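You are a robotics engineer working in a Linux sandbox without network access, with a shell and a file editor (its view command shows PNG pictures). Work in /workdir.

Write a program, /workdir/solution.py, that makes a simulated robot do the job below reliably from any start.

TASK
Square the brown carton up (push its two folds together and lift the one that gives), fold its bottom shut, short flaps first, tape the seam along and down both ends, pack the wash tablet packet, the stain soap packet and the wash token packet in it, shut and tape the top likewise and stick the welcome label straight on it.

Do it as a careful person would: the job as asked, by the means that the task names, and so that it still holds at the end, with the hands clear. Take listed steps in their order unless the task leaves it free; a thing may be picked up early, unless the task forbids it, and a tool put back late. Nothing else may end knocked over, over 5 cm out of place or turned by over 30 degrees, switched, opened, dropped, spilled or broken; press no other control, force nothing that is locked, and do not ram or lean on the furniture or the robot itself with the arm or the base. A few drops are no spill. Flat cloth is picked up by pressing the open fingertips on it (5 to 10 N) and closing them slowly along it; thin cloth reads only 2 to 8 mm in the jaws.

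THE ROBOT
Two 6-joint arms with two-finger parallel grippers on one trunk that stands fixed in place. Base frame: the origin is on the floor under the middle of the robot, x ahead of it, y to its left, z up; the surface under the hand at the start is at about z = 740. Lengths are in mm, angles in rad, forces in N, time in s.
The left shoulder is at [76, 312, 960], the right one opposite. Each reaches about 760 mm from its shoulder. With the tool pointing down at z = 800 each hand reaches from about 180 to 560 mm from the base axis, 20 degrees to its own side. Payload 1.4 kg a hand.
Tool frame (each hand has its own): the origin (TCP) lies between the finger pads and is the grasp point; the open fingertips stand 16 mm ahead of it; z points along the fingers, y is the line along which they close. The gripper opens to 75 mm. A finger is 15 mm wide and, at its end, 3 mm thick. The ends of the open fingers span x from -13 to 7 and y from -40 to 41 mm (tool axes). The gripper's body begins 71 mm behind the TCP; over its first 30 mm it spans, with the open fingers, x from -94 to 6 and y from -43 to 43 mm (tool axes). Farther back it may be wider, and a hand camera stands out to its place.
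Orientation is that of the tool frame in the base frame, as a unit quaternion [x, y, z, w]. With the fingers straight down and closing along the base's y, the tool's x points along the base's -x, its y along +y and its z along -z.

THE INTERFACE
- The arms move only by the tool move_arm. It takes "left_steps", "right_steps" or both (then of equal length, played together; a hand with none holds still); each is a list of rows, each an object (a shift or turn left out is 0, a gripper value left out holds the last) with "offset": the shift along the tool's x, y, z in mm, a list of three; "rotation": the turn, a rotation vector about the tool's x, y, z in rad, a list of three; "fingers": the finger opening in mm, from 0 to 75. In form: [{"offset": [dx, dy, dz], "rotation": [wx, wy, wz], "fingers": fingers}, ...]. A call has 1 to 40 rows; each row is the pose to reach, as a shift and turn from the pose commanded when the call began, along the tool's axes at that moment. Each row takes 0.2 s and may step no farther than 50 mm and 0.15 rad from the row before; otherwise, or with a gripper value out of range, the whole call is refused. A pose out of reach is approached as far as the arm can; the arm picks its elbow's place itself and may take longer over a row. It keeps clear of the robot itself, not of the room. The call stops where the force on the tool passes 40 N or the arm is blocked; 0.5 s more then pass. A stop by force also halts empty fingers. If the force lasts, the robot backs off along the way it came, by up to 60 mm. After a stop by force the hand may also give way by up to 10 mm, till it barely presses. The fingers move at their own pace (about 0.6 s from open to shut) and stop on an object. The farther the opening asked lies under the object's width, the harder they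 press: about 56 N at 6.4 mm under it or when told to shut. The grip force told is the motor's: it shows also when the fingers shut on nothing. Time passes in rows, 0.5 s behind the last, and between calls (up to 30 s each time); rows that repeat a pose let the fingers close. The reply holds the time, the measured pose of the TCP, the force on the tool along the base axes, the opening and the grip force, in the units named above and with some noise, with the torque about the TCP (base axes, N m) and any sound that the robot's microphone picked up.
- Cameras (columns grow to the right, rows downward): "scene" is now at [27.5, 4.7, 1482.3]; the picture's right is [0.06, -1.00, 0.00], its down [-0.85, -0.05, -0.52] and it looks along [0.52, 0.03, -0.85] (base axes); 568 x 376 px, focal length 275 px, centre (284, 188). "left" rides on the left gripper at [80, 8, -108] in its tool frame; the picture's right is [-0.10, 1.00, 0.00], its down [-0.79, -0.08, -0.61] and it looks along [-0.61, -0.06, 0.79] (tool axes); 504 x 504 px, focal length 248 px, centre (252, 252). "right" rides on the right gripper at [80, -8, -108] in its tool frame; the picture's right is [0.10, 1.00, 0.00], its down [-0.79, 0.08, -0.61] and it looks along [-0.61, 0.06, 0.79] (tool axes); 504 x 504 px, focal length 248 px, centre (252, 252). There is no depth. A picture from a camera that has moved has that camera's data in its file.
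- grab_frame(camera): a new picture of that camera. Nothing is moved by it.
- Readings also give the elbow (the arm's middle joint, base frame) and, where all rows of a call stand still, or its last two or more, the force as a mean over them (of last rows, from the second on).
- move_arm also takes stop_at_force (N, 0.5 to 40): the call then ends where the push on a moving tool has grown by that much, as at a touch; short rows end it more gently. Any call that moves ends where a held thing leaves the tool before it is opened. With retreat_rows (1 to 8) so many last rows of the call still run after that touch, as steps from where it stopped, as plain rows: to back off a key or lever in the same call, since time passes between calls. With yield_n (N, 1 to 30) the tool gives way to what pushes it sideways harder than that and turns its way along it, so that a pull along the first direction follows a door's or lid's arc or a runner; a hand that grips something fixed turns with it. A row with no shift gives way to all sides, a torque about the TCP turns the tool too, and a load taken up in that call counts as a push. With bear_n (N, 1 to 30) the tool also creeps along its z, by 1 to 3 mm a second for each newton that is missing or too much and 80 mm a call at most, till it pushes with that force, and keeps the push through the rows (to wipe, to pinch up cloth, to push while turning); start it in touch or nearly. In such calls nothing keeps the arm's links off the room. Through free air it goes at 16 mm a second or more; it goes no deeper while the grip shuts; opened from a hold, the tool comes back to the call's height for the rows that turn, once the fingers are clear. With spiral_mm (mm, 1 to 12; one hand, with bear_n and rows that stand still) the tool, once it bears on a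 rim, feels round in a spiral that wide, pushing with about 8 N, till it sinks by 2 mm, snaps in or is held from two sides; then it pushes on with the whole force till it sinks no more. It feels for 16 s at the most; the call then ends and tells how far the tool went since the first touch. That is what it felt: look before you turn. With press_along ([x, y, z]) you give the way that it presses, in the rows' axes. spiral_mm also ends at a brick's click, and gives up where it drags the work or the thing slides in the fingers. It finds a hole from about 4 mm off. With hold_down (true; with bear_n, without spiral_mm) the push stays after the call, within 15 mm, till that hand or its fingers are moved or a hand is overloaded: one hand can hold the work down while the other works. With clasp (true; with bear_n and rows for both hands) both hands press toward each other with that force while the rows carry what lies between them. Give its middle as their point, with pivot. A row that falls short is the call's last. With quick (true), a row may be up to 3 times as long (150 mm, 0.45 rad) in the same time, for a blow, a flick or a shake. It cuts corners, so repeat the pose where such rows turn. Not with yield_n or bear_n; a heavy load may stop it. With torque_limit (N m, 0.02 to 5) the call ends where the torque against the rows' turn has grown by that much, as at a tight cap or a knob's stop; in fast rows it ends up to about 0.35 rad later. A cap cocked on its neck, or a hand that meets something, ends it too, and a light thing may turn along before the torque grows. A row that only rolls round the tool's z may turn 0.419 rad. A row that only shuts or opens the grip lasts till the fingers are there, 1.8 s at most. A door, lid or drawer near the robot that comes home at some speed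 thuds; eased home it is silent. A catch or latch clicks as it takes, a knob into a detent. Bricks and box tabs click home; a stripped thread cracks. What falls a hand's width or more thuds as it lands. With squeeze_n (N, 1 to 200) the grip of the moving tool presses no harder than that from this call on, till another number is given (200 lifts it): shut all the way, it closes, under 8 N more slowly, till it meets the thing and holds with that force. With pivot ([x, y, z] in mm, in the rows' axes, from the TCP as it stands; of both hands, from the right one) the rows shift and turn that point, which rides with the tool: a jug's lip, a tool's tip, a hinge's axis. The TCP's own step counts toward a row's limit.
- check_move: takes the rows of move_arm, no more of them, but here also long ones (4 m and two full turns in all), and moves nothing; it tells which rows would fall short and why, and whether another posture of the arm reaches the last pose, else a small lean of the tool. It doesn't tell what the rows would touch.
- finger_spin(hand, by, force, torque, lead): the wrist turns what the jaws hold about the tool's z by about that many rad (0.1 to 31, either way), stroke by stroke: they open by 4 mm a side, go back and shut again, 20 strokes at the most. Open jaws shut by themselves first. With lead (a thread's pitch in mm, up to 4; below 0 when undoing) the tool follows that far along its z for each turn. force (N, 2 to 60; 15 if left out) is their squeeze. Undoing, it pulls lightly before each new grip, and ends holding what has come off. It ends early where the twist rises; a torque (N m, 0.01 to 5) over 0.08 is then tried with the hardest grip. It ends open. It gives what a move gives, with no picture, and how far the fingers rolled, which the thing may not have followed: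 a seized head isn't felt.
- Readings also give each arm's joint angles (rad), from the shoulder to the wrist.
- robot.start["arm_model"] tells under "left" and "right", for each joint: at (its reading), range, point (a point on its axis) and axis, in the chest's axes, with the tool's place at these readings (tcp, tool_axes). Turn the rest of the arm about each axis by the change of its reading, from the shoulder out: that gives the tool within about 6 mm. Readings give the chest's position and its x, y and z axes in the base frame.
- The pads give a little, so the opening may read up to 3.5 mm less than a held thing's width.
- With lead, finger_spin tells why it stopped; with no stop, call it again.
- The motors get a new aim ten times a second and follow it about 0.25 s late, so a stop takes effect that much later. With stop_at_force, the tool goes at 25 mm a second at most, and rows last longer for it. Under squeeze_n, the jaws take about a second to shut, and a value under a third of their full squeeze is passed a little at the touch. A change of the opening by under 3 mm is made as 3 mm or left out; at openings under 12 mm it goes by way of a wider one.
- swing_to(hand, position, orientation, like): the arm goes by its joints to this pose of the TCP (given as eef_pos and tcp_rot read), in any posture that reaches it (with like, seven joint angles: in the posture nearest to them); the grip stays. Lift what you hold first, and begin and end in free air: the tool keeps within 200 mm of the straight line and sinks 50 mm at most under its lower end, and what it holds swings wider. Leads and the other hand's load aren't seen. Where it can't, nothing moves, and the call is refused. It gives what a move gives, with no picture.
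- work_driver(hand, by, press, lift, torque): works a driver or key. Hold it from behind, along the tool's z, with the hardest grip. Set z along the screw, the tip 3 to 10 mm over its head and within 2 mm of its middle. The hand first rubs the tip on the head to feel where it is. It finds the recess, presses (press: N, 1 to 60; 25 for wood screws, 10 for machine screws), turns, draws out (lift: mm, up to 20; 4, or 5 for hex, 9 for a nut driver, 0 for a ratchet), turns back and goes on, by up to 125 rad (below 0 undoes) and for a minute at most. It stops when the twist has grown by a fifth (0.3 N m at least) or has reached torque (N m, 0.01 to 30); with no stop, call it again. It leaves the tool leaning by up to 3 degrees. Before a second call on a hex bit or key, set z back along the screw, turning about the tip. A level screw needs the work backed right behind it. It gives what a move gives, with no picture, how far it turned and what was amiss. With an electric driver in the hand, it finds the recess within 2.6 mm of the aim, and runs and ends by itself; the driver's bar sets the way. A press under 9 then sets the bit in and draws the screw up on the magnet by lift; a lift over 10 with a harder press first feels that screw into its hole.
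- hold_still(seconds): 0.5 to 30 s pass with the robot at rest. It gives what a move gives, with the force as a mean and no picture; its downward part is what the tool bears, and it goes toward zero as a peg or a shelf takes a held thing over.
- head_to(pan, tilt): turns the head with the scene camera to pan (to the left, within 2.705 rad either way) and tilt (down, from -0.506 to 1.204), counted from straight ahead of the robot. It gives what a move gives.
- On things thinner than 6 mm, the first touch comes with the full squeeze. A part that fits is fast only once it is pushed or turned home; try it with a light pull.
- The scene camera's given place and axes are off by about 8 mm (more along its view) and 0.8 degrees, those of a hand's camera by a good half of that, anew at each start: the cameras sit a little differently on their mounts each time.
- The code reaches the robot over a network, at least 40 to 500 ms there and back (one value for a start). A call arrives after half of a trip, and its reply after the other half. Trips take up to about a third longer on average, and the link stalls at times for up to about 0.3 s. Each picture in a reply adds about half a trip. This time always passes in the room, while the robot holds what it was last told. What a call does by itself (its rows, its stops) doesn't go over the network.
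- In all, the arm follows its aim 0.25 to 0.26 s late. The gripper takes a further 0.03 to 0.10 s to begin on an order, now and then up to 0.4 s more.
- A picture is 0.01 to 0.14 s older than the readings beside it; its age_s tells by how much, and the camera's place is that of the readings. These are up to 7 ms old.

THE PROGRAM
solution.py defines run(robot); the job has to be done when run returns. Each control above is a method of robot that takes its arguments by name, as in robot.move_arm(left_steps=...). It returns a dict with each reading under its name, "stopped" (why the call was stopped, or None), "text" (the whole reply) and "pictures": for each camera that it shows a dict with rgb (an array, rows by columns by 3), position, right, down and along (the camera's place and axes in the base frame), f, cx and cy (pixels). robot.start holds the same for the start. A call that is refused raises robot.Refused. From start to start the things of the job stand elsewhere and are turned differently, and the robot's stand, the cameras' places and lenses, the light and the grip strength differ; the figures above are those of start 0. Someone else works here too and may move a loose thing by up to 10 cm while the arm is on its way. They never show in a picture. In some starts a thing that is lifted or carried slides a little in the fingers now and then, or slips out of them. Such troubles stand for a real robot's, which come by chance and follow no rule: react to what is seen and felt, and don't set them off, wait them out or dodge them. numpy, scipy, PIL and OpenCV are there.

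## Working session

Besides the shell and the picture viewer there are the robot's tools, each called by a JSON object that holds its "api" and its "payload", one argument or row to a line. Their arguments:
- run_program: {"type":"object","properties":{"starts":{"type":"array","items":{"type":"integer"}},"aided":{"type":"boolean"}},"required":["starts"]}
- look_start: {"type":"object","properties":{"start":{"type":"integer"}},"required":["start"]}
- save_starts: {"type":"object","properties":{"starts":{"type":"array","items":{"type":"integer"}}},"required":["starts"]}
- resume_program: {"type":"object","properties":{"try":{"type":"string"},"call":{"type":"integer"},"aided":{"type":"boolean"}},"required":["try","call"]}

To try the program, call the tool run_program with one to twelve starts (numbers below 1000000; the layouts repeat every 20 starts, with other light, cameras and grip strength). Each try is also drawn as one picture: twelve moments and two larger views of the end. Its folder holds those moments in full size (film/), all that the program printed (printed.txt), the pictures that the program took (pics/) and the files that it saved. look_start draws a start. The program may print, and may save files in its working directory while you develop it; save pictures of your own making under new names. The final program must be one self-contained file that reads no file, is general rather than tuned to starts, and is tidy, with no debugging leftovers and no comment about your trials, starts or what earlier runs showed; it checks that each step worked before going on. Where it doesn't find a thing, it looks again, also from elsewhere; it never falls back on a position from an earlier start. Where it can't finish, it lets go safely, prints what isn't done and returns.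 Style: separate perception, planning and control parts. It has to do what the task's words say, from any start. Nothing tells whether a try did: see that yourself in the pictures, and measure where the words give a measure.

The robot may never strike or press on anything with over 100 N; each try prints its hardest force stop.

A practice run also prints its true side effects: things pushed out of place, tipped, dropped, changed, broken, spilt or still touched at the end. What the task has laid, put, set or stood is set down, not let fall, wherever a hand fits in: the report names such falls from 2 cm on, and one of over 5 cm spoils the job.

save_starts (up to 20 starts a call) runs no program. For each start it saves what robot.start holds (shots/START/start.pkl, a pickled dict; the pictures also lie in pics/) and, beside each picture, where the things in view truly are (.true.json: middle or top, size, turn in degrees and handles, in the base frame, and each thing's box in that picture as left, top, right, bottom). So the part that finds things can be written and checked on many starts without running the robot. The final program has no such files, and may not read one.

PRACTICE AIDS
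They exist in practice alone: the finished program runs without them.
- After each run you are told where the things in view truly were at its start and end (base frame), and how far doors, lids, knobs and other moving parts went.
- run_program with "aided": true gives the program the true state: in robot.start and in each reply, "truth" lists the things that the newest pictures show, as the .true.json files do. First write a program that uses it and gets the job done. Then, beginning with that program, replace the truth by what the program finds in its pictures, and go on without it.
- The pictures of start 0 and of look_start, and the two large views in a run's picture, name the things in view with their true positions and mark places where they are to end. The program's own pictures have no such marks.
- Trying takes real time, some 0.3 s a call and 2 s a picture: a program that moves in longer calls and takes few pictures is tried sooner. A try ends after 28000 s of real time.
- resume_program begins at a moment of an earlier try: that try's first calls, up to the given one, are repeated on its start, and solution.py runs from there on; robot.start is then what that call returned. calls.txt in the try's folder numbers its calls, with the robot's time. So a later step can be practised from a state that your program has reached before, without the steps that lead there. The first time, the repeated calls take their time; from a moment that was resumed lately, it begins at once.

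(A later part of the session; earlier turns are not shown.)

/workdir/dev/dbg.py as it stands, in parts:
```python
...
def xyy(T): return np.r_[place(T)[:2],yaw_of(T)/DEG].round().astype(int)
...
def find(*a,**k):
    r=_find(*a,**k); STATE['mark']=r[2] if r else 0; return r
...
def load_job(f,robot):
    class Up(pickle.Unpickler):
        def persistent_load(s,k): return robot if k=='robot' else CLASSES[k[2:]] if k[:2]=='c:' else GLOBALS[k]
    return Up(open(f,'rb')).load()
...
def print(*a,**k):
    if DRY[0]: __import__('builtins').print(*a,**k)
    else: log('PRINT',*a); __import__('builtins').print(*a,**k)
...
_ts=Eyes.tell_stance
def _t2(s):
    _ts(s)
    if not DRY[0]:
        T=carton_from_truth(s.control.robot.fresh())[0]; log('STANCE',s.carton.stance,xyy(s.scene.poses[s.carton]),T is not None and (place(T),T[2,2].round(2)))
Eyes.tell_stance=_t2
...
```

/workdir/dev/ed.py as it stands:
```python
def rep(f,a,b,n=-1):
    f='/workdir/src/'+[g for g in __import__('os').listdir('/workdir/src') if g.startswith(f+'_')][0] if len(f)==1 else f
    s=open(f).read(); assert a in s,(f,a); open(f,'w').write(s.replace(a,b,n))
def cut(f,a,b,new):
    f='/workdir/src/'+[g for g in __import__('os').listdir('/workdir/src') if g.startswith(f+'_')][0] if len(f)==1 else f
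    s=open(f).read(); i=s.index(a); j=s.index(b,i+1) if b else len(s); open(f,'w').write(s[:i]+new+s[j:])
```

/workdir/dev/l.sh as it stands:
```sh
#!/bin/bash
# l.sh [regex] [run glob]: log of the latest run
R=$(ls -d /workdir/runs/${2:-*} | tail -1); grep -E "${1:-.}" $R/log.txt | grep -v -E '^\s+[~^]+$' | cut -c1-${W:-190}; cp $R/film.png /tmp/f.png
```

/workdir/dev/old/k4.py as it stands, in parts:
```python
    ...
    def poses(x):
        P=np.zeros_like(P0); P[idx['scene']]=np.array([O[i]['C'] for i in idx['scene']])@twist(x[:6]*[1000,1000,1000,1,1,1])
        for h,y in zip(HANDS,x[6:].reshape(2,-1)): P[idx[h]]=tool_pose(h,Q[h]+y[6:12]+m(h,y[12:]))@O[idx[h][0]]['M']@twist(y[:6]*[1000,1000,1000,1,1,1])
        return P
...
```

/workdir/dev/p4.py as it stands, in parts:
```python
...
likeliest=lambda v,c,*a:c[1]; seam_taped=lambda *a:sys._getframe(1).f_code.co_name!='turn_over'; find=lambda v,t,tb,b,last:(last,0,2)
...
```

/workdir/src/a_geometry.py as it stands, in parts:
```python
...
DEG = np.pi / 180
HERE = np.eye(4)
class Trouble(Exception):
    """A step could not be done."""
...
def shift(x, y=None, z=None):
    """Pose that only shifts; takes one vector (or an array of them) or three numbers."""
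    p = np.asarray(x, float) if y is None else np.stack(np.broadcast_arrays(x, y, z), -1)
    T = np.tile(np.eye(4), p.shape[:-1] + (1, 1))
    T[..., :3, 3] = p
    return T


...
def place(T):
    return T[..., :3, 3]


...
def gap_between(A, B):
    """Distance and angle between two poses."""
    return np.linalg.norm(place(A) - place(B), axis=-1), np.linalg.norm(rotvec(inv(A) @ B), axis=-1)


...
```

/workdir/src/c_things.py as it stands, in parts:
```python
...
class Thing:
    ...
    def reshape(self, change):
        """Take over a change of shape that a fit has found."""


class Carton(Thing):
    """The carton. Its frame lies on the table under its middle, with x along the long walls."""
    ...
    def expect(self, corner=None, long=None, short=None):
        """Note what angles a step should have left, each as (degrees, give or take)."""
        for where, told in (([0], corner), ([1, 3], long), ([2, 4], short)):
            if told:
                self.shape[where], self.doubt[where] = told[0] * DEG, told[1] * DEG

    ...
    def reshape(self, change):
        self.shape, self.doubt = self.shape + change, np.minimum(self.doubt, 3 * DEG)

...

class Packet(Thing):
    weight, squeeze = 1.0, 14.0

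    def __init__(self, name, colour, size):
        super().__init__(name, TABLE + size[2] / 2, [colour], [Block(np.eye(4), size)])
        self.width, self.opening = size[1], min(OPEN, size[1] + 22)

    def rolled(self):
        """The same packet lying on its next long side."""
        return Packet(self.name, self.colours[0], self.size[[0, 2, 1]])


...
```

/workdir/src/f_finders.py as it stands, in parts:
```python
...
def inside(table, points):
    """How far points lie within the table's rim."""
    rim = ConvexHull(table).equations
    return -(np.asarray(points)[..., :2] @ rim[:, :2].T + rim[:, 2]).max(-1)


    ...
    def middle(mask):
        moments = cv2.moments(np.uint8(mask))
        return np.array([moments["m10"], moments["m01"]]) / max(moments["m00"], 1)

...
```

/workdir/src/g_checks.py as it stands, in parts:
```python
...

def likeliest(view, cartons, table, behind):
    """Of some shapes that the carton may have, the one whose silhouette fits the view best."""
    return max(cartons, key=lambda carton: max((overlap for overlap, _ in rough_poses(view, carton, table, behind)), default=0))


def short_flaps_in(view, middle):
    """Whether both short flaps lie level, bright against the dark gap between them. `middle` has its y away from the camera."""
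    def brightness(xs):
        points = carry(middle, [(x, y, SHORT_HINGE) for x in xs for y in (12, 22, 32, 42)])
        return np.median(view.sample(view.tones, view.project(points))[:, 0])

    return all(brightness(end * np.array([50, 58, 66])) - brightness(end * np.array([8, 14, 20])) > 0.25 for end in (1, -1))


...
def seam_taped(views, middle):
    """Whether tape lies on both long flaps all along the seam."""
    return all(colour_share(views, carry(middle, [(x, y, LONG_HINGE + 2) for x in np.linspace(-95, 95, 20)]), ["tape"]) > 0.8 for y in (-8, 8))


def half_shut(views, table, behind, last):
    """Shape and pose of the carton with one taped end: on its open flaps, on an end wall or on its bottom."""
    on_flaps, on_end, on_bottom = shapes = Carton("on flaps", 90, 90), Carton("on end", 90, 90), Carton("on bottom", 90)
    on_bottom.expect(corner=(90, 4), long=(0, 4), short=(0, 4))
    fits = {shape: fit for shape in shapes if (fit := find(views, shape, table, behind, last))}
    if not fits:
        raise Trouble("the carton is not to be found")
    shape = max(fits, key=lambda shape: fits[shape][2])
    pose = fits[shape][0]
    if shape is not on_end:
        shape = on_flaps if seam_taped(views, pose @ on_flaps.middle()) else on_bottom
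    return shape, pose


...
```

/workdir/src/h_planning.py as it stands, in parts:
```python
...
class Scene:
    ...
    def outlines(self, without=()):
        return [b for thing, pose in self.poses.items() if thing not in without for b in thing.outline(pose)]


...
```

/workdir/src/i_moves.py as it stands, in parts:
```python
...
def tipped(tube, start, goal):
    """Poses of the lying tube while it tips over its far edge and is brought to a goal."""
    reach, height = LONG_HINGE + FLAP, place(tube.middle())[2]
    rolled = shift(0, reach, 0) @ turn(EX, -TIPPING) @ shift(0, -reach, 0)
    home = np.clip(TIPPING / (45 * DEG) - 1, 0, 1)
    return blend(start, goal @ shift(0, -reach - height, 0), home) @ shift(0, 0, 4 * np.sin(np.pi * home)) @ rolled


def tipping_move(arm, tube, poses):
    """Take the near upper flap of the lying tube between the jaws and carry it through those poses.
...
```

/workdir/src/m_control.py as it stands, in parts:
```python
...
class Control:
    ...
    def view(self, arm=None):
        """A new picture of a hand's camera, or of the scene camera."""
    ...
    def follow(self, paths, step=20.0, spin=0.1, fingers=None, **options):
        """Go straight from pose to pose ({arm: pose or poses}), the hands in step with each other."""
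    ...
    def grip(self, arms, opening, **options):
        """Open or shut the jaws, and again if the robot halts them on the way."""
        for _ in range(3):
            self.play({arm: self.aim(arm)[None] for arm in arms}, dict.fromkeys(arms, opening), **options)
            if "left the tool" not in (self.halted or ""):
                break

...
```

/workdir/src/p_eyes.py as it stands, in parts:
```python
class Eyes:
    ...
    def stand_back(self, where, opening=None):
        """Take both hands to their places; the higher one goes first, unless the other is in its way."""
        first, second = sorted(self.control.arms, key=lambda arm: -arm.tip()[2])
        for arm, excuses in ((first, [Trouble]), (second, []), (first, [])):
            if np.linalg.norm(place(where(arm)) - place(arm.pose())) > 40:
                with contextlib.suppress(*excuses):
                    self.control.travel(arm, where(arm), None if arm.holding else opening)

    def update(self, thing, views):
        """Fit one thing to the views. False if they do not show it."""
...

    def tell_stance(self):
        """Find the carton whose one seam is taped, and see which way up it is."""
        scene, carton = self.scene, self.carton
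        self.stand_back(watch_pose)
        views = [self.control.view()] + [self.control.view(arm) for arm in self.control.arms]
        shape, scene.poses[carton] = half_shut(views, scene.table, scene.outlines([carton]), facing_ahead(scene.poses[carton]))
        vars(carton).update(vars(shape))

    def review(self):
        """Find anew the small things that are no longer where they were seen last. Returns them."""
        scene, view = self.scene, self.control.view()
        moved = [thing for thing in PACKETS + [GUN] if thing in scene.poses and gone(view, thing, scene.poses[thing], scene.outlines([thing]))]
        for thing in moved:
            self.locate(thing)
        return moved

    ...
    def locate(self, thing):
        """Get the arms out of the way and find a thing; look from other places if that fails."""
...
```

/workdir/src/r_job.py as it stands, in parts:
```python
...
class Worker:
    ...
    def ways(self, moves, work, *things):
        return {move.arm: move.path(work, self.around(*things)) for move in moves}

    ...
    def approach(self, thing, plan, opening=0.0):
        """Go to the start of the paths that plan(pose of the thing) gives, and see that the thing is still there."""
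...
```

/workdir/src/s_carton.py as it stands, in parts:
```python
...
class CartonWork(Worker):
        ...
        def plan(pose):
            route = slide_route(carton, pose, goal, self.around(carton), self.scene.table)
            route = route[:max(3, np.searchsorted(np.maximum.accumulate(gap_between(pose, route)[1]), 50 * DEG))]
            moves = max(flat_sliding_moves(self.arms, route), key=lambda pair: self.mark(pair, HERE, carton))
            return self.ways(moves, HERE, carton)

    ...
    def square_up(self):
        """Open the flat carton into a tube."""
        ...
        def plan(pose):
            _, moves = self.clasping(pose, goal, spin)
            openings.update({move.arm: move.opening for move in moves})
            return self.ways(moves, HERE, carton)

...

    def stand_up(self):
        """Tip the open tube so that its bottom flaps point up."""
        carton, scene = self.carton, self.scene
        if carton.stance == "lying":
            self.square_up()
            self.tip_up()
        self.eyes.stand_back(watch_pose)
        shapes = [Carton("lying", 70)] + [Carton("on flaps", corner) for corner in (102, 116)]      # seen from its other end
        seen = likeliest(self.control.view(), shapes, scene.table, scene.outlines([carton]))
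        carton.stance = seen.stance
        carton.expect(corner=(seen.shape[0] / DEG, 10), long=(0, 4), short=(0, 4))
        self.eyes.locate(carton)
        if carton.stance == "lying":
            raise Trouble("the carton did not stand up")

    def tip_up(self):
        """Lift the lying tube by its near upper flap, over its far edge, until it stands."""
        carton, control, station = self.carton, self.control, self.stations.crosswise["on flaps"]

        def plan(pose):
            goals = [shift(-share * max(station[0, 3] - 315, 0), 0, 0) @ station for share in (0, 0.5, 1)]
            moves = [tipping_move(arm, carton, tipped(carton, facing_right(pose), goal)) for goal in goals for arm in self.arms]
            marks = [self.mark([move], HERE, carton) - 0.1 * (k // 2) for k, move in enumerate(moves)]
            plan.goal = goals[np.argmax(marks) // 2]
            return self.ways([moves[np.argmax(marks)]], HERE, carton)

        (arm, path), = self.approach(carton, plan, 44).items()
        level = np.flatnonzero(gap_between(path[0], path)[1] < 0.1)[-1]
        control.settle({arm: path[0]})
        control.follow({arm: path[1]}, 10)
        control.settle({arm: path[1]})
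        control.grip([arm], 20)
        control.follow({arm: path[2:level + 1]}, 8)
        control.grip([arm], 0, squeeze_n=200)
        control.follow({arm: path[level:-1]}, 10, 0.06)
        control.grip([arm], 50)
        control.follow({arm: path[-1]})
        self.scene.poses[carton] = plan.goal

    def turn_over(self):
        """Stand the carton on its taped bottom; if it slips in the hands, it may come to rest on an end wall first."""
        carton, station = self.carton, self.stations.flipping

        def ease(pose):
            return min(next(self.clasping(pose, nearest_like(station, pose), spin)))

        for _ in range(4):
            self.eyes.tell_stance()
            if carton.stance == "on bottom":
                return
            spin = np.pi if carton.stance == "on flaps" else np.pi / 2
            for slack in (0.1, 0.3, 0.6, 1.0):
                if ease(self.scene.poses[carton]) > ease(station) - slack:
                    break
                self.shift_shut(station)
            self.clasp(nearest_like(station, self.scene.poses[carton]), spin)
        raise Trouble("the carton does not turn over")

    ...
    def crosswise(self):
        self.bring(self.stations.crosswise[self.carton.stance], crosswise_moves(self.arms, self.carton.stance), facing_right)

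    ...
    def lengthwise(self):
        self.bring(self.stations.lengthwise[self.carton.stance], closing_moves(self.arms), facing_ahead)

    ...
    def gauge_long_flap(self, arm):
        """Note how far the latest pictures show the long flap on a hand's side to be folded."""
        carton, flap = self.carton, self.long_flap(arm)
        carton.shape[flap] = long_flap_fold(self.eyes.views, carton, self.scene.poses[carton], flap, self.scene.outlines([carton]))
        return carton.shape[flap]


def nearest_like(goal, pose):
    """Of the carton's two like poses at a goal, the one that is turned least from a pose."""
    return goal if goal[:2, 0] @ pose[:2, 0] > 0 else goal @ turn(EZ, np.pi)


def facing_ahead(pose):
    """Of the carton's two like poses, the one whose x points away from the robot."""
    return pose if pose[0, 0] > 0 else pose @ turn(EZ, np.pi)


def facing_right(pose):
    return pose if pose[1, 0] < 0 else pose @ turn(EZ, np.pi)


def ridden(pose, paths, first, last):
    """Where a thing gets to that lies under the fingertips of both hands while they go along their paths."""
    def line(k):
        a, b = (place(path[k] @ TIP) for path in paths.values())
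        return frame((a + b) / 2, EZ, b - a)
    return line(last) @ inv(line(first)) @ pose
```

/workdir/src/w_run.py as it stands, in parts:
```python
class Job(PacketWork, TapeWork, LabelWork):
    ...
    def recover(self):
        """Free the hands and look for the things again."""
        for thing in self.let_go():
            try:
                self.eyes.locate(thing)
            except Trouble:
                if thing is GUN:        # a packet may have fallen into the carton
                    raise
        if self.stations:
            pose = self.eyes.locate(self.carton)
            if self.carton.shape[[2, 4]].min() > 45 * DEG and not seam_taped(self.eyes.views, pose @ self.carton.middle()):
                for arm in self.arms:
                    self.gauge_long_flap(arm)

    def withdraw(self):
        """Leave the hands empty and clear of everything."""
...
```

View /tmp/a.png

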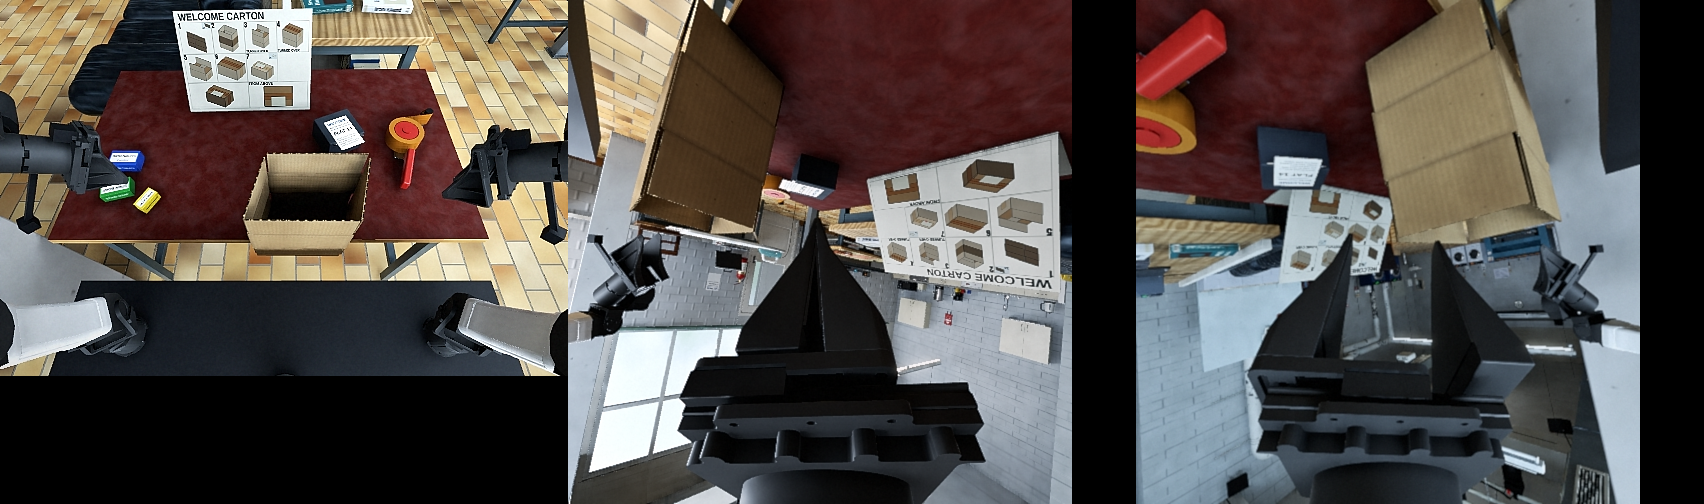

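```bash
cd /workdir/dev; cat ../src/j_stations.py; cat > t_te.py <<'E'
from base import *
for d in sorted(glob.glob('/workdir/runs/10[567]_start*')):
    f=sorted(glob.glob(d+'/ck_2-*.pkl'))[0]; j=load_job(f,None)[0]; t=j.scene.table
    xs=np.arange(200,400); y=j.stations.crosswise['on flaps'][1,3]
    print(d[-11:],'edge',xs[np.argmax(inside(t,np.c_[xs,xs*0+y])>0)],xyy(j.stations.flat),xyy(j.stations.crosswise['on flaps']),xyy(j.stations.lengthwise['on flaps']),xyy(j.stations.flipping),xyy(j.stations.crosswise['on bottom']),xyy(j.stations.lengthwise['on bottom']))
E
python3 t_te.py
```

```text
class Stations:
    """The places on the table where the steps are best done, chosen by reach and by the room between the other things."""

    def __init__(self, scene, arms, carton):
        self.table, self.arms = scene.table, arms
        self.fixed = scene.blocks(PACKETS + [carton, "table"])
        self.taken = []                 # balls of the carton and the hands in the planned steps
        self.lengthwise, self.crosswise = {}, {}
        for stance in ("on flaps", "on bottom"):
            box = Carton(stance, 90)
            moves = closing_moves(arms)
            self.lengthwise[stance] = self.choose(box, np.arange(-45, -4, 5), [m.within(box.middle()) for m in moves], flat_pose(390, 30, 0, -0.3))
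            moves = crosswise_moves(arms, stance)
            self.crosswise[stance] = self.choose(box, [-90, -80, -100], [m.within(box.middle()) for m in moves],
                                                 moved_to(inv(ACROSS), place(self.lengthwise[stance])))
        beside = moved_to(inv(ACROSS), place(self.crosswise["on flaps"]) - (SHORT / 2) * EY)
        tube, shut = Carton("lying", 76), Carton("on flaps", 90, 90)
        tipping = tipped(tube, shift(-55, 0, 0), shift(-55, 0, 0))
        self.flat = self.choose(carton, [-90, -80, -100, -70, -110], squaring_moves(arms) + [tipping_move(arms[0], tube, tipping)],
                                beside, overhang=35)
        self.taken += [carry_balls(self.flat @ pose, tube.balls()) for pose in tipping]
        flip = Clasp(shut, HERE, HERE, np.pi)
        self.flipping = self.choose(shut, [0, -10, 10], [flip.holding_move(arm) for arm in arms], moved_to(HERE, place(self.lengthwise["on flaps"])))
        self.taken.append(carry_balls(self.flipping, flip.swept))
        route = slide_route(carton, scene.poses[carton], self.flat, self.fixed, self.table)
        taken = np.concatenate(self.taken + [carry_balls(route, carton.balls()).reshape(-1, 4)])
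        taken = taken[taken[:, 2] - taken[:, 3] < TABLE + 90]
        self.taken = taken[np.unique(taken // 8, axis=0, return_index=True)[1]]

    def choose(self, thing, yaws, moves, near, overhang=8):
        mark, spot = carton_spot(thing, yaws, moves, near, self.table, self.fixed, overhang=overhang)
        if mark <= HOPELESS:
            raise Trouble("there is no place on the table for one of the steps")
        self.taken += [carry_balls(spot, bounds(thing).balls(40))] + [move.balls(move.path(spot, self.fixed)) for move in moves]
        return spot


def bounds(thing):
    centres = thing.balls()[:, :3]
    return Block(shift((centres.min(0) + centres.max(0)) / 2), np.ptp(centres, axis=0))


def carton_spot(carton, yaws, moves, near, table, blocks, taken=None, overhang=8):
    """Mark and pose of the best place for doing some moves on the carton, not far from another place."""
    x, y, yaw = (column[:, 0] for column in grid(np.arange(290, 500, 12), np.arange(-120, 200, 15), yaws))
    spots, hull = flat_pose(x, y, carton.level, yaw * DEG), bounds(carton)
    spots = spots[inside(table, carry(spots, hull.corners())).min(1) > -overhang]
    cost = (-crowding(clearance(carry_balls(spots, hull.balls(40)), blocks, taken), 30) + np.abs(wrap(yaw_of(spots) - yaw_of(near), np.pi)) / 3
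            + np.linalg.norm((place(spots) - place(near))[:, :2], axis=1) / 800)
    mark, best = best_station(spots, cost, moves, blocks)
    return mark, spots[best]


def label_spot(arms, box, roll, blocks):
    """Mark and pose of that place for the label, on a carton with its middle at a pose, where both hands have the most room."""
    laying, pinning = laying_move(arms[1], roll), pinning_move(arms[0])

    def mark(spot):
        ease, way = laying.best(spot, blocks, None, HOPELESS)
        return ease if ease <= HOPELESS else min(ease, pinning.best(spot, blocks, letting_go(arms[1], spot @ laying.paths[way]), HOPELESS)[0])

    marks = [mark(spot) for spot in box @ LABEL_SPOTS]
    return max(marks), box @ LABEL_SPOTS[np.argmax(marks)]


def labelling_spot(arms, carton, scene):
    """Where the shut carton is to stand for its label, clear of the hand at the feeder, and the roll of that hand."""
    arm, label, blocks, plans = arms[1], scene.poses[LABEL], scene.blocks([carton, "table"]), [(HOPELESS, 0, None)]
    for roll in ROLLS:
        peeling, laying = peeling_move(arm, roll), laying_move(arm, roll)
        mark, way = peeling.best(label, scene.blocks([LABEL, carton, "table"]), None, HOPELESS)
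        anywhere = Move(arm, carton.middle() @ LABEL_SPOTS[:, None, None] @ laying.paths, laying.cost, 12, room=laying.room)
        for yaw in (15, 30, 45, 60, -75, -90, -105):
            ease, spot = carton_spot(carton, [yaw], [anywhere], scene.poses[carton], scene.table, blocks, peeling.balls(label @ peeling.paths[way]))
            if min(mark, ease) > max(plans, key=lambda plan: plan[0])[0]:
                room = min(label_spot(arms, box, roll, blocks)[0] for box in spot @ turn(EZ, np.array([-0.1, 0.1])) @ carton.middle())
                plans.append((min(mark, ease) + min(room + 0.2, 0), roll, spot))
    _, roll, spot = max(plans, key=lambda plan: plan[0])
    if spot is None:
        raise Trouble("there is no place for labelling the carton")
    return spot, roll


def regrip_spot(arm, scene, taken, getting_there):
    """Where to lay the gun, turned round, so that the hand can take it in the grip for taping."""
    now = scene.poses[GUN]
    x, y, yaw = (column[:, 0] for column in grid(np.arange(220, 520, 25), np.arange(-600, -200, 25), np.arange(-165, 166, 15)))
    spots = flat_pose(x, y, GUN.level, yaw_of(now) + yaw * DEG)
    spots = spots[(inside(scene.table, carry(spots, GUN.hull()[:, :3])).min(1) > 15) & (wielding_move(arm).ease(spots)[1][:, 0] > 0)]
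    others = scene.blocks([GUN, "table"] + [thing for thing in scene.poses if isinstance(thing, Carton)])
    midway = blend(now, spots[:, None], [0.25, 0.5, 0.75])
    gaps = np.minimum(clearance(carry_balls(spots, GUN.hull()), others, taken), 10 + clearance(carry_balls(midway, GUN.hull()), others).min(1))
    distance, angle = gap_between(now, spots)
    moves = [wielding_move(arm), carrying_move(arm, GUN, HERE[None]).also_at(now, others)]
    mark, best = best_station(spots, -crowding(gaps, 35) + distance / 700 + angle / 8, moves, others, getting_there)
    if mark <= HOPELESS:
        raise Trouble("there is no place to turn the tape gun round")
    return spots[best]


def parking_spot(arm, packet, scene, stations, getting_there):
    """The nearest place where a packet is out of the way and easy to take from above; None if it cannot be carried to any."""
    now = scene.poses[packet]
    x, y, yaw = (column[:, 0] for column in grid(np.arange(200, 560, 20), np.arange(140, 600, 20), np.arange(-75, 91, 15)))
    spots = flat_pose(x, y, packet.level, yaw_of(now) + yaw * DEG)
    spots = np.r_[now[None], spots[inside(scene.table, place(spots)) > 65]]
    hull, others = Block(np.eye(4), packet.size).balls(50), scene.blocks([packet, "table"])
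    gaps = clearance(carry_balls(spots, hull), others, stations.taken)
    distance, angle = gap_between(now, spots)
    cost = -crowding(gaps, 35) + 0.45 * (distance > 0) + distance / 700 + angle / 5
    moves = [picking_move(arm, packet), carrying_move(arm, packet, HERE[None]).also_at(now, others)]
    carton = bounds(Carton("on bottom", 90)).grown(15).carried(stations.crosswise["on bottom"])
    mark, best = best_station(spots, cost, moves, others + [carton], getting_there)
    return spots[best] if mark > HOPELESS else None


def dragging_route(arm, packet, scene):
    """The straight way along which a packet that cannot be gripped is best drawn to where it can."""
    now, others = scene.poses[packet], scene.blocks([packet, "table"])
    dx, dy = (column[:, 0] for column in grid(np.arange(-150, 61, 15), np.arange(-150, 151, 15)))
    spots = (shift(dx, dy, 0) @ now)[np.hypot(dx, dy) > 30]
    spots = spots[inside(scene.table, place(spots)) > 50]
    routes = np.array([blend(now, spot, np.linspace(0, 1, 7)) for spot in spots])
    gaps = clearance(carry_balls(routes[:, 2:], Block(np.eye(4), packet.size).balls(30)), others).min(1)
    tipping = np.abs(unit(place(spots) - place(now)) @ now[:3, 1]) * packet.size[2] / packet.size[1]
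    cost = gap_between(now, spots)[0] / 300 + np.maximum(tipping - 0.6, 0) - crowding(gaps, 12)
    mark, best = best_station(spots, cost, [carrying_move(arm, packet, HERE[None])], others)
    if mark <= HOPELESS:
        raise Trouble("the %s cannot be got at" % packet.name)
    return routes[best]


105_start23 edge 200 [386 150 -70] [338 -15 -90] [386  30 -10] [482 105  10] [386  90 -90] [398  90 -20]
105_start24 edge 200 [326 -60 -90] [314   0 -90] [386  30 -15] [386 -30 -10] [398  60 -90] [398  60 -25]
105_start39 edge 200 [338  75 -90] [326   0 -90] [386  30 -15] [350 -15 -10] [398  60 -90] [398  60 -25]
105_start42 edge 200 [326 -30 -90] [362  45 -90] [386  45 -10] [386 -30 -10] [374  45 -90] [398  30 -30]
106_start25 edge 200 [314  30 -90] [338 -15 -90] [386  30 -15] [314   0   0] [362  45 -90] [410  75 -20]
106_start26 edge 200 [374 120 -70] [314  15 -90] [386  30 -20] [434  90  10] [374  90 -90] [398 120 -15]
106_start27 edge 202 [326 -30 -90] [350  45 -90] [386  30 -20] [446   0   0] [362  90 -90] [398  90 -20]
106_start28 edge 300 [398 -75 -90] [374 -45 -90] [434  30 -20] [446  15   0] [374 105 -90] [422 120 -15]
106_start29 edge 200 [350 -30 -80] [338  60 -90] [386  45 -20] [386  30   0] [338 105 -90] [398  60 -25]
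106_start30 edge 295 [422 -45 -80] [374 -30 -90] [422  45 -20] [482   0   0] [374  90 -90] [422 120 -15]
107_start31 edge 200 [386  75 -70] [326  15 -90] [386  30 -15] [494  60  10] [410  75 -90] [434  90 -20]
107_start32 edge 200 [326 -75 -90] [338 -15 -90] [386  30 -15] [374 -30 -10] [314 120 -90] [374 150 -10]
107_start33 edge 257 [350 -90 -90] [350 -15 -90] [386  30 -15] [446   0   0] [374  60 -90] [398  75 -20]
107_start34 edge 200 [ 350 -105  -90] [350 -30 -90] [386  15 -15] [458   0   0] [374  75 -90] [398  90 -20]
107_start35 edge 244 [338 -60 -90] [314   0 -90] [386  30 -15] [446   0   0] [386  90 -90] [410  90 -20]
107_start36 edge 243 [398  75 -70] [314   0 -90] [386  30 -15] [494  75  10] [386  75 -90] [398  90 -20]
107_start37 edge 293 [386 -45 -90] [374 -45 -90] [422  45 -20] [434  15   0] [398  30 -90] [446  75 -20]
107_start45 edge 200 [314  15 -90] [314   0 -90] [386  30 -15] [446 105  10] [362  45 -90] [410  75 -20]
```

```bash
cd /workdir/dev; python3 - <<'E'
from ed import *
cut('g','def likeliest(view','def short_flaps_in','''def likeliest(views, shapes, table, behind, last):
    """Of some shapes that the carton may have, the one that fits the views best, and its pose."""
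    fits = {shape: fit for shape in shapes if (fit := find(views, shape, table, behind, last))}
    if not fits:
        raise Trouble("the carton is not to be found")
    shape = max(fits, key=lambda shape: fits[shape][2])
    shape.reshape(fits[shape][1])
    return shape, fits[shape][0]


def open_tube(views, table, behind, last):
    """Shape and pose of the tube, which lies or stands; when it stands, its other corner is the one that counts."""
    shapes = Carton("lying", 70), Carton("on flaps", 104), Carton("on flaps", 118)
    for shape in shapes:
        shape.expect(corner=(shape.shape[0] / DEG, 10), long=(0, 4), short=(0, 4))
    return likeliest(views, shapes, table, behind, facing_right(last))


''')
cut('g','''    fits = {shape: fit for shape in shapes if (fit := find(views, shape, table, behind, last))}
    if not fits:
        raise Trouble("the carton is not to be found")
    shape = max(fits, key=lambda shape: fits[shape][2])
    pose = fits[shape][0]
''','    if shape is not on_end','''    shape, pose = likeliest(views, shapes, table, behind, facing_ahead(last))
''')
cut('p','    def tell_stance(self):','    def review','''    def tell_stance(self, judge):
        """Find the carton, and let a judge (`open_tube` or `half_shut`) tell which way up it is."""
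        scene, carton = self.scene, self.carton
        self.stand_back(watch_pose)
        self.views = [self.control.view()] + [self.control.view(arm) for arm in self.control.arms]
        shape, scene.poses[carton] = judge(self.views, scene.table, scene.outlines([carton]), scene.poses[carton])
        vars(carton).update(vars(shape))

''')
cut('s','    def stand_up(self):','        level = np.flatnonzero','''    def stand_up(self):
        """Tip the open tube so that its bottom flaps point up."""
        if self.carton.stance == "lying":
            self.square_up()
            self.tip_up()
        self.eyes.tell_stance(open_tube)
        if self.carton.stance == "lying":
            raise Trouble("the carton did not stand up")

    def tip_up(self):
        """Lift the lying tube by its near upper flap, over its far edge, until it stands."""
        carton, control, station = self.carton, self.control, self.stations.crosswise["on flaps"]

        def move(pose, arm, goal):
            return tipping_move(arm, carton, tipped(carton, facing_right(pose), goal))

        def mark(way):
            return self.mark([move(self.scene.poses[carton], *way)], HERE, carton) - gap_between(way[1], station)[0] / 300

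        goals = shift(np.linspace(0, -min(station[0, 3] - 315, inside(self.scene.table, place(station)) - 50), 3), 0, 0) @ station
        arm, goal = max(itertools.product(self.arms, goals), key=mark)
        path = self.approach(carton, lambda pose: self.ways([move(pose, arm, goal)], HERE, carton), 44)[arm]
''')
rep('s','''        control.follow({arm: path[level:-1]}, 10, 0.06)
        control.grip([arm], 50)
        control.follow({arm: path[-1]})
        self.scene.poses[carton] = plan.goal
''','''        carton.stance, carton.shape[0], self.scene.poses[carton] = "on flaps", np.pi - carton.shape[0], goal
        control.follow({arm: path[level:-1]}, 10, 0.06)
        control.grip([arm], 50)
        control.follow({arm: path[-1]})
''')
rep('s','self.eyes.tell_stance()','self.eyes.tell_stance(half_shut)')
# facing helpers go to the models
s=open('/workdir/src/s_carton.py').read()
a=s.index('def nearest_like'); b=s.index('def ridden')
helpers=s[a:b]; open('/workdir/src/s_carton.py','w').write(s[:a]+s[b:])
helpers=helpers.replace('''def facing_right(pose):
''','''def facing_right(pose):
    """Of the carton's two like poses, the one whose x points to the right."""
''')
rep('c','class Packet(Thing):',helpers+'class Packet(Thing):')
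rep('w','''        if self.stations:
            pose = self.eyes.locate(self.carton)
            if self.carton.shape[[2, 4]].min() > 45 * DEG and not seam_taped(self.eyes.views, pose @ self.carton.middle()):
                for arm in self.arms:
                    self.gauge_long_flap(arm)
''','''        if self.stations:
            with contextlib.suppress(Trouble):      # a step that may have tipped the carton looks for it in all stances
                pose = self.eyes.locate(self.carton)
                if self.carton.shape[[2, 4]].min() > 45 * DEG and not seam_taped(self.eyes.views, pose @ self.carton.middle()):
                    for arm in self.arms:
                        self.gauge_long_flap(arm)
''')
E
sed -i 's/^def _t2(s):/def _t2(s,j):/; s/^    _ts(s)$/    _ts(s,j)/' dbg.py; sed -i "s/log('STANCE',s.carton.stance,/log('STANCE',s.carton.stance,(s.carton.shape\/DEG).round(),/" dbg.py
for s in 32 34 35 36; do echo "--- $s"; W=200 ./l.sh "RAISE|PRINT|HALT .*(reach|block|force)" 107_start$s; done; cat d.sh
```

```text
--- 32
   HALT left hand out of reach, approached as far as the arm can: row 12 (row 12: the arm would meet the robot's body; short by 8.0 mm and 0.035 rad) gap 90
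RAISE a move ended early: left hand out of reach, approached as far as the arm can: row 12 (row 12: the arm would meet the robot's body; short by 8.0 mm and 0.035 rad) follow:1766 < travel:1802 < go_t
   HALT right hand out of reach, approached as far as the arm can: row 2 (row 2: the arm would meet the robot's body; short by 5.0 mm and 0.017 rad) gap 90
RAISE a move ended early: right hand out of reach, approached as far as the arm can: row 2 (row 2: the arm would meet the robot's body; short by 5.0 mm and 0.017 rad) follow:1766 < push:2219 < start_o
PRINT Trouble (square the carton up): a move ended early: right hand out of reach, approached as far as the arm can: row 2 (row 2: the arm would meet the robot's body; short by 5.0 mm and 0.017 rad).
RAISE a long flap has not stayed bent fold_long_flap:2500 < fold_shut:2442 < step:3050 < attempt:2808 < run:3055 < <module>:74 < _run_code:88 < _run_module_as_main:203
PRINT Trouble (fold the top shut): a long flap has not stayed bent.
PRINT Done.
--- 34
RAISE the tape does not cover the seam tape_seam:2606 < step:3050 < attempt:2808 < run:3055 < <module>:74 < _run_code:88 < _run_module_as_main:203
PRINT Trouble (tape the top): the tape does not cover the seam.
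PRINT Done.
--- 35
RAISE the left hand has no posture for the step path:1089 < ways:2059 < <lambda>:2568 < approach:2139 < lower_in:2568 < pack:2556 < step:3050 < attempt:2808 < run:3055 < <module>:74 < _run_code:88 <
PRINT Trouble (pack the wash token packet): the left hand has no posture for the step.
PRINT Done.
--- 36
RAISE the stain soap packet was missed take:2092 < lower_in:2569 < pack:2556 < step:3050 < attempt:2808 < run:3055 < <module>:74 < _run_code:88 < _run_module_as_main:203
PRINT Trouble (pack the stain soap packet): the stain soap packet was missed.
RAISE the fingers have caught the feeder peel_label:2728 < stick_label:2705 < step:3050 < attempt:2808 < run:3055 < <module>:74 < _run_code:88 < _run_module_as_main:203
PRINT Trouble (stick the label on): the fingers have caught the feeder.
RAISE the fingers have caught the feeder peel_label:2728 < stick_label:2705 < step:3050 < attempt:2808 < run:3055 < <module>:74 < _run_code:88 < _run_module_as_main:203
PRINT Trouble (stick the label on): the fingers have caught the feeder.
RAISE the label has stayed on its feeder peel_label:2733 < stick_label:2705 < step:3050 < attempt:2808 < run:3055 < <module>:74 < _run_code:88 < _run_module_as_main:203
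PRINT Trouble (stick the label on): the label has stayed on its feeder.
RAISE the label has stayed on its feeder peel_label:2733 < stick_label:2705 < step:3050 < attempt:2808 < run:3055 < <module>:74 < _run_code:88 < _run_module_as_main:203
PRINT Trouble (stick the label on): the label has stayed on its feeder.
PRINT Not done: stick the label on
#!/bin/bash
# d.sh "steps" starts...: dry runs on two cores
S="$1"; shift; printf '%s\n' "$@" | OMP_NUM_THREADS=1 OPENBLAS_NUM_THREADS=1 xargs -P2 -I{} sh -c "python3 /workdir/dev/p4.py '$S' {} 2>&1 | tail -${N:-8} | paste -s | tr -s ' \t' ' ' | cut -c1-${W:-330}" | sort -k2 -n
```

```bash
cd /workdir/dev; cat ../src/u_tape.py ../src/n_stroke.py; W=150 ./l.sh "." 107_start34 | sed -n '/==== STEP tape the top/,/RAISE/p' | grep -E "roll|STEP|SEE|RAISE|GRIP|HALT"
```

```text
class TapeWork(CartonWork):
    """Taping a seam."""

    def tape_seam(self):
        """Tape the upper seam; a second strip goes over one that was heard to fail."""
        carton = self.carton
        if not self.right.holding:
            self.fold_shut()
            self.fetch_gun()
        try:
            sound = self.lay_strip() or self.lay_strip()
            self.put_back(self.right)
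            self.eyes.locate(carton)
            if not seam_taped(self.eyes.views, self.scene.poses[carton] @ carton.middle()):
                raise Trouble("the tape does not cover the seam")
        except Trouble:
            carton.expect(long=(65, 25))
            raise
        if not sound:
            raise Trouble("the tape does not reach down both ends in one piece")

    def fetch_gun(self):
        """Take the gun in the grip for taping; it has to be turned round on the table for that."""
        arm, scene = self.right, self.scene
        if self.mark([wielding_move(arm)], scene.poses[GUN], GUN) < -0.5:
            self.carry_low(arm, GUN, regrip_spot(arm, scene, self.stations.taken, functools.partial(self.carrying_mark, arm, GUN)))
            self.eyes.confirm(GUN, [arm])
        path = self.approach(GUN, lambda pose: self.ways([wielding_move(arm)], pose, GUN), GUN.opening)[arm]
        self.take(arm, GUN, path[1])
        self.control.follow({arm: path[0]}, 10)

    def return_gun(self):
        home = self.taken_from[GUN][0]
        for _ in range(3):
            if np.less(gap_between(self.scene.poses[GUN], home), (15, 0.15)).all():
                return
            self.carry_low(self.right, GUN, home)
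            self.eyes.confirm(GUN, [self.right])
        raise Trouble("the tape gun is not back in its place")

    def hold_flaps_down(self):
        """Press both long flaps flat with the left hand's fingers astride the seam."""
        carton, control, arm = self.carton, self.control, self.left
        astride = taping_moves(self.arms)[1]
        path = self.approach(carton, lambda pose: self.ways([astride], facing_ahead(pose) @ carton.middle(), carton), OPEN)[arm]
        fingers = Contact(arm)
        control.settle({arm: path[0]}, 3)
        control.follow({arm: shift(0, 0, 35) @ path[1]}, 10)
        control.follow({arm: fingers.command(shift(0, 0, 15) @ path[1], -8 * EZ)}, 6, fingers={arm: (OPEN, 50)})
        for force in (12, 12, HOLDING_FORCE):
            fingers.learn()
            control.follow({arm: fingers.command(path[1], -force * EZ)}, 6)
        carton.expect(long=(89, 2))
        self.eyes.glance(carton, [arm])

    def shift_hold(self, move):
        """Take the left hand to another hold on the carton while the roller holds it."""
        control, left = self.control, self.left
        path = move.path(facing_ahead(self.scene.poses[self.carton]) @ self.carton.middle(), self.around(self.carton))
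        control.lift([left], 40)
        control.travel(left, path[0], 0, step=25)
        control.follow({left: path[1]}, 10)
        control.follow({left: left.pressing(path[1], -move.push * EZ)}, 8)

    def check_grip(self):
        """Allow for a little sliding of the gun in the fingers; after more, it has to be laid down and taken anew."""
        arm, meant = self.right, self.right.grip
        self.eyes.gauge_grip(arm)
        if gap_between(meant, arm.grip)[1] > 11 * DEG:
            if arm.margin(hovering(self.taken_from[GUN][-1] @ arm.grip[None], 70)).min() < 0.1:
                arm.grip = blend(meant, arm.grip, 0.3)
            raise Trouble("the tape gun has slid in the fingers")

    def lay_strip(self):
        """Lay one strip up the far end, along the seam and down the near end, and cut it. Returns whether it sounded right."""
        carton, control, (left, right) = self.carton, self.control, self.arms
        self.hold_flaps_down()
        lane = facing_ahead(self.scene.poses[carton]) @ carton.middle() @ LANE
        beside, behind = taping_moves(self.arms)[2:]
        control.travel(right, lane @ gun_in_lane(*STROKE[0]) @ right.grip, step=25)
        self.check_grip()
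        stroke = Stroke(control, lane)
        for _ in range(2):
            stroke.roll(*STROKE[0])
        stroke.up_far_end()
        if not stroke.heard("rip"):
            raise Trouble("the tape does not stick")
        self.shift_hold(beside)
        for along in np.linspace(-90, 106, 12):
            stroke.roll(*on_top(along), (0, -ROLLING_FORCE))
        self.shift_hold(behind)
        along_top = stroke.heard("rip")
        stroke.down_near_end()
        sound = stroke.heard("rip") > along_top and not stroke.heard("snap")
        stroke.cut()
        control.lift([left], 50)
        control.travel(left, rest_pose(left))
        return sound

class Stroke:
    """Leads the tape gun's roller round the carton. The roller's touches correct the lane, and the tape's sounds are counted."""

    def __init__(self, control, lane):
        self.control, self.arm, self.lane = control, control.right, lane
        self.roller = Contact(self.arm, carry(inv(self.arm.grip), ROLLER))
        self.first_sound = len(control.sounds)

    def pose(self, along, up, slope):
        return self.lane @ gun_in_lane(along, up, slope) @ self.arm.grip

    def at(self):
        return carry(inv(self.lane), self.roller.at())

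    def heard(self, sound):
        return " ".join(self.control.sounds[self.first_sound:]).count(sound)

    def roll(self, along, up, slope, push=(0, 0), feel=10.0, gain=0.6):
        """Lead the roller to a place; where it pushes, it keeps to the surface that it has met."""
        goal, force = np.array([along, 0.0, up]), np.array([push[0], 0.0, push[1]])
        normal = unit(force + 1e-9) * np.any(force)
        goal += normal * np.clip((self.at() - goal) @ normal, -feel, feel)
        self.control.follow({self.arm: self.roller.command(self.pose(goal[0], goal[2], slope), self.lane[:3, :3] @ force)}, 6)
        self.roller.learn(gain)
        if (self.at() - [along, 0, up]) @ normal > 22:
            raise Trouble("the carton gave way under the tape gun")

    def stick(self, along, up, slope, way):
        """Press the roller on an end wall until the tape is heard to stick. Returns the push to go on with."""
        before = self.heard("rip")
        self.roll(along, up, slope, (2.5 * way, 0), feel=0)
        for force in (4, 5, 6, 7):
            self.roll(along, up, slope, (force * way, 0))
            if self.heard("rip") > before:
                break
        return max(ROLLING_FORCE, force + 0.5) * way, 0

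    def up_far_end(self):
        for _ in range(2):
            self.roll(-END - 20, -START_DEPTH, 95)
        push = self.stick(-END, -START_DEPTH, 95, 1)
        self.lane = self.lane @ shift(np.clip(self.at()[0] + END - 1, -15, 15), 0, 0)
        for up, slope in ((-22, 94), (-13, 92), (-5, 91)):
            self.roll(-END, up, slope, push)
        self.roll(-END, -2, 90)
        for _ in range(3):
            self.roll(-END + 2, 17, 90)
            if self.at()[2] > 13:
                break
        for _ in range(4):
            self.roll(-102, 15, 88, (0, -1), feel=0, gain=0.8)
            if self.at()[0] > -107:
                break
        for force in (ROLLING_FORCE, 9):
            self.roll(-102, 12, 88, (0, -force))

    def down_near_end(self):
        self.lane = self.lane @ shift(0, 0, np.clip(self.at()[2] + 1 - ROLLER_RADIUS, -10, 10))
        self.roll(END - 12, 13, 40, gain=0.3)
        self.roll(END + 4, 6, 39, gain=0.5)
        for _ in range(4):
            self.roll(END + 7, -14, 38, gain=0.7)
            if self.at()[2] < -9:
                break
        push = self.stick(END, -13, 38, -1)
        for up in (-23, -33, -CUT_DEPTH, -CUT_DEPTH):
            self.roll(END, up, 38, push)

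    def cut(self):
        """Tip the gun against the near end until its blade is heard to cut, and take it away."""
        before = self.heard("snap")
        for slope in range(44, 75, 6):
            self.roll(END, -CUT_DEPTH, slope, (-ROLLING_FORCE, 0))
            if self.heard("snap") > before:
                break
        self.roll(END + 30, -38, 55)


==== STEP tape the top #610
STEP fetch_gun
SEE #614 tape gun 1.61 [ 476 -517   36] err [ 2.9  0.1 -0.2]
STEP lay_strip
STEP hold_flaps_down
SEE #623 carton 1.92 [395  89 160] [87 45 93 47 92] err [-2.4  1.3 -0.1] z792 W87 BT=48 FT=46 LT=93 RB=90 RT=91
SEE #630 carton 1.66 [391  90 160] [87 90 93 88 92] err [-5.5  2.6  0.5] z792 W87 BT=90 FT=90 LT=93 RB=90 RT=91
GRIP [ 2.9 -0.5  2. ] 7.0 tilt 97.3 true 89
  roll [-151.2   -2.5   22.8] [-150.   22.   92.] (0, 0) []
  roll [-150.5   -0.5   22. ] [-150.   22.   92.] (0, 0) []
  roll [-148.4   -2.3  -24.8] [-145.  -33.   95.] (0, 0) []
  roll [-145.8    0.1  -29.9] [-145.  -33.   95.] (0, 0) []
  roll [-131.7    0.8  -38.6] [-125.  -33.   95.] (2.5, 0) []
  roll [-130.1    1.6  -32.5] [-125.  -33.   95.] (4, 0) []
  roll [-128.8    1.4  -32.2] [-125.  -33.   95.] (5, 0) []
  roll [-127.     0.4  -34.9] [-125.  -33.   95.] (6, 0) []
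  roll [-125.5    0.2  -36.3] [-125.  -33.   95.] (7, 0) []
  roll [-120.3    0.9  -25.8] [-125.  -22.   94.] (7.5, 0) []
  roll [-118.9   -0.3  -13.7] [-125.  -13.   92.] (7.5, 0) []
  roll [-118.2    1.4   -6.3] [-125.   -5.   91.] (7.5, 0) []
  roll [-131.3    0.4    2.7] [-125.   -2.   90.] (0, 0) []
  roll [-123.5   -1.7   15.7] [-123.   17.   90.] (0, 0) ['rip']
  roll [-98.8  -2.7  18.8] [-102   15   88] (0, -1) []
  roll [-95.9   2.7  17.2] [-102   12   88] (0, -6.0) []
  roll [-96.3   3.   15.9] [-102   12   88] (0, -9) []
  roll [-93.7  -0.   17.4] [-90.  12.  84.] (0, -6.0) []
  roll [-77.    0.2  16.7] [-72.  12.  76.] (0, -6.0) []
  roll [-58.1   0.9  16.2] [-54.  12.  68.] (0, -6.0) []
  roll [-37.6  -0.5  16.2] [-37.  12.  61.] (0, -6.0) []
  roll [-18.5   0.6  16.3] [-19.  12.  58.] (0, -6.0) []
  roll [-0.3  1.1 16.6] [-1. 12. 55.] (0, -6.0) []
  roll [18.2  1.6 16.1] [17. 12. 52.] (0, -6.0) ['snap']
  roll [33.7  1.  16. ] [35. 12. 49.] (0, -6.0) []
  roll [51.7  0.8 15.9] [53. 12. 46.] (0, -6.0) []
  roll [69.3  2.4 15.7] [70. 12. 44.] (0, -6.0) []
  roll [88.   0.5 16. ] [88. 12. 42.] (0, -6.0) []
  roll [106.9   0.7  15.7] [106.  12.  41.] (0, -6.0) []
  roll [118.   -5.3  13.4] [113.  13.  40.] (0, 0) ['rip']
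  roll [133.5  -3.3   7.2] [129.   6.  39.] (0, 0) []
  roll [135.3  -4.7 -10.1] [132. -14.  38.] (0, 0) []
  roll [122.4   1.1 -13.5] [125. -13.  38.] (-2.5, 0) []
  roll [121.3   0.7 -13.9] [125. -13.  38.] (-4, 0) []
  roll [120.6  -0.1 -14.2] [125. -13.  38.] (-5, 0) []
  roll [119.1  -0.4 -14.1] [125. -13.  38.] (-6, 0) []
  roll [118.8   0.6 -13.5] [125. -13.  38.] (-7, 0) []
  roll [118.1  -1.3 -16.5] [125. -23.  38.] (-7.5, 0) []
  roll [118.2  -0.9 -29.5] [125. -33.  38.] (-7.5, 0) []
  roll [118.1  -0.8 -41. ] [125. -42.  38.] (-7.5, 0) []
  roll [118.3  -0.9 -41.6] [125. -42.  38.] (-7.5, 0) []
  roll [118.    0.  -44.7] [125. -42.  44.] (-6.0, 0) []
  roll [118.9   0.2 -44. ] [125. -42.  50.] (-6.0, 0) []
  roll [120.7  -5.1 -37.2] [125. -42.  56.] (-6.0, 0) []
  roll [122.4  -6.  -33.8] [125. -42.  62.] (-6.0, 0) []
  roll [123.9  -6.8 -31.8] [125. -42.  68.] (-6.0, 0) []
  roll [125.   -8.4 -31.5] [125. -42.  74.] (-6.0, 0) []
  roll [152.9  18.6 -57.1] [155. -38.  55.] (0, 0) []
STEP lay_strip
STEP hold_flaps_down
SEE #696 carton 1.81 [395  89 160] [88 90 93 90 92] err [-2.3  1.9  0.2] z792 W87 BT=53 FT=53 LT=93 RB=90 RT=91
SEE #703 carton 1.63 [391  90 160] [87 91 93 88 92] err [-5.5  2.4  0.4] z792 W87 BT=90 FT=90 LT=93 RB=90 RT=91
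GRIP [-0.8 -0.4  0.2] -0.4 tilt 90.0 true 82
  roll [-150.5    0.1   25.8] [-150.   22.   92.] (0, 0) []
  roll [-150.9   -0.1   24.6] [-150.   22.   92.] (0, 0) []
  roll [-146.9   -1.9  -31. ] [-145.  -33.   95.] (0, 0) []
  roll [-146.4   -2.4  -33.4] [-145.  -33.   95.] (0, 0) []
  roll [-130.9    0.9  -36.9] [-125.  -33.   95.] (2.5, 0) []
  roll [-128.9   -0.2  -32.9] [-125.  -33.   95.] (4, 0) []
  roll [-127.4   -0.   -32.7] [-125.  -33.   95.] (5, 0) []
  roll [-126.3    0.4  -33. ] [-125.  -33.   95.] (6, 0) []
  roll [-123.9    1.1  -32.7] [-125.  -33.   95.] (7, 0) []
  roll [-121.3    0.5  -28.9] [-125.  -22.   94.] (7.5, 0) []
  roll [-121.4    1.7  -14. ] [-125.  -13.   92.] (7.5, 0) []
  roll [-120.9    2.5   -8. ] [-125.   -5.   91.] (7.5, 0) []
  roll [-131.1   -1.2    4.4] [-125.   -2.   90.] (0, 0) []
  roll [-125.4   -0.9   15.2] [-123.   17.   90.] (0, 0) []
  roll [-98.   -3.5  19.2] [-102   15   88] (0, -1) []
  roll [-95.7   1.1  16.6] [-102   12   88] (0, -6.0) ['rip']
  roll [-95.8   2.8  15.1] [-102   12   88] (0, -9) []
  roll [-92.9   1.6  16.9] [-90.  12.  84.] (0, -6.0) []
  roll [-77.1   2.5  16.7] [-72.  12.  76.] (0, -6.0) []
  roll [-56.4   1.   16.4] [-54.  12.  68.] (0, -6.0) []
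  roll [-37.9   0.8  16.3] [-37.  12.  61.] (0, -6.0) []
  roll [-19.    1.2  16.1] [-19.  12.  58.] (0, -6.0) []
  roll [-2.2  0.4 15.7] [-1. 12. 55.] (0, -6.0) []
  roll [17.2  0.2 16. ] [17. 12. 52.] (0, -6.0) ['snap']
  roll [35.2  1.5 15.7] [35. 12. 49.] (0, -6.0) []
  roll [50.8  1.5 15.7] [53. 12. 46.] (0, -6.0) []
  roll [71.7  0.7 15.6] [70. 12. 44.] (0, -6.0) []
  roll [88.5  1.  16. ] [88. 12. 42.] (0, -6.0) []
  roll [109.7   1.1  14.4] [106.  12.  41.] (0, -6.0) []
  roll [117.   -5.7  15.3] [113.  13.  40.] (0, 0) ['rip']
  roll [132.1  -4.8   7. ] [129.   6.  39.] (0, 0) []
  roll [133.8  -4.9 -10.1] [132. -14.  38.] (0, 0) []
  roll [121.6   1.9 -10.4] [125. -13.  38.] (-2.5, 0) []
  roll [119.9   0.5 -12.6] [125. -13.  38.] (-4, 0) []
  roll [119.1   0.1 -12.8] [125. -13.  38.] (-5, 0) []
  roll [118.3   0.1 -13.3] [125. -13.  38.] (-6, 0) []
  roll [117.4  -0.4 -12.6] [125. -13.  38.] (-7, 0) []
  roll [116.5  -1.3 -17.2] [125. -23.  38.] (-7.5, 0) []
  roll [116.6  -0.9 -33.3] [125. -33.  38.] (-7.5, 0) []
  roll [116.9  -0.9 -44.1] [125. -42.  38.] (-7.5, 0) []
  roll [117.   -0.8 -43.6] [125. -42.  38.] (-7.5, 0) []
  roll [116.5   0.6 -47.6] [125. -42.  44.] (-6.0, 0) []
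  roll [117.2   1.5 -43.4] [125. -42.  50.] (-6.0, 0) []
  roll [119.5  -5.1 -35.8] [125. -42.  56.] (-6.0, 0) []
  roll [120.7  -6.7 -33.5] [125. -42.  62.] (-6.0, 0) []
  roll [122.3  -7.3 -31.3] [125. -42.  68.] (-6.0, 0) []
  roll [123.7  -9.6 -31.5] [125. -42.  74.] (-6.0, 0) []
  roll [152.   17.1 -56.7] [155. -38.  55.] (0, 0) []
STEP put_back right
SEE #777 tape gun 1.68 [ 474 -514   36] err [ 2.5  0.2 -0.2]
SEE #782 carton 1.56 [396  89 160] [88 90 93 88 92] err [-0.8  2.4  0.7] z792 W87 BB=90 BT=53 FT=53 LT=93 RB=90 RT=91
RAISE the tape does not cover the seam tape_seam:2606 < step:3050 < attempt:2808 < run:3055 < <module>:74 < _run_code:88 < _run_module_as_main:203
```

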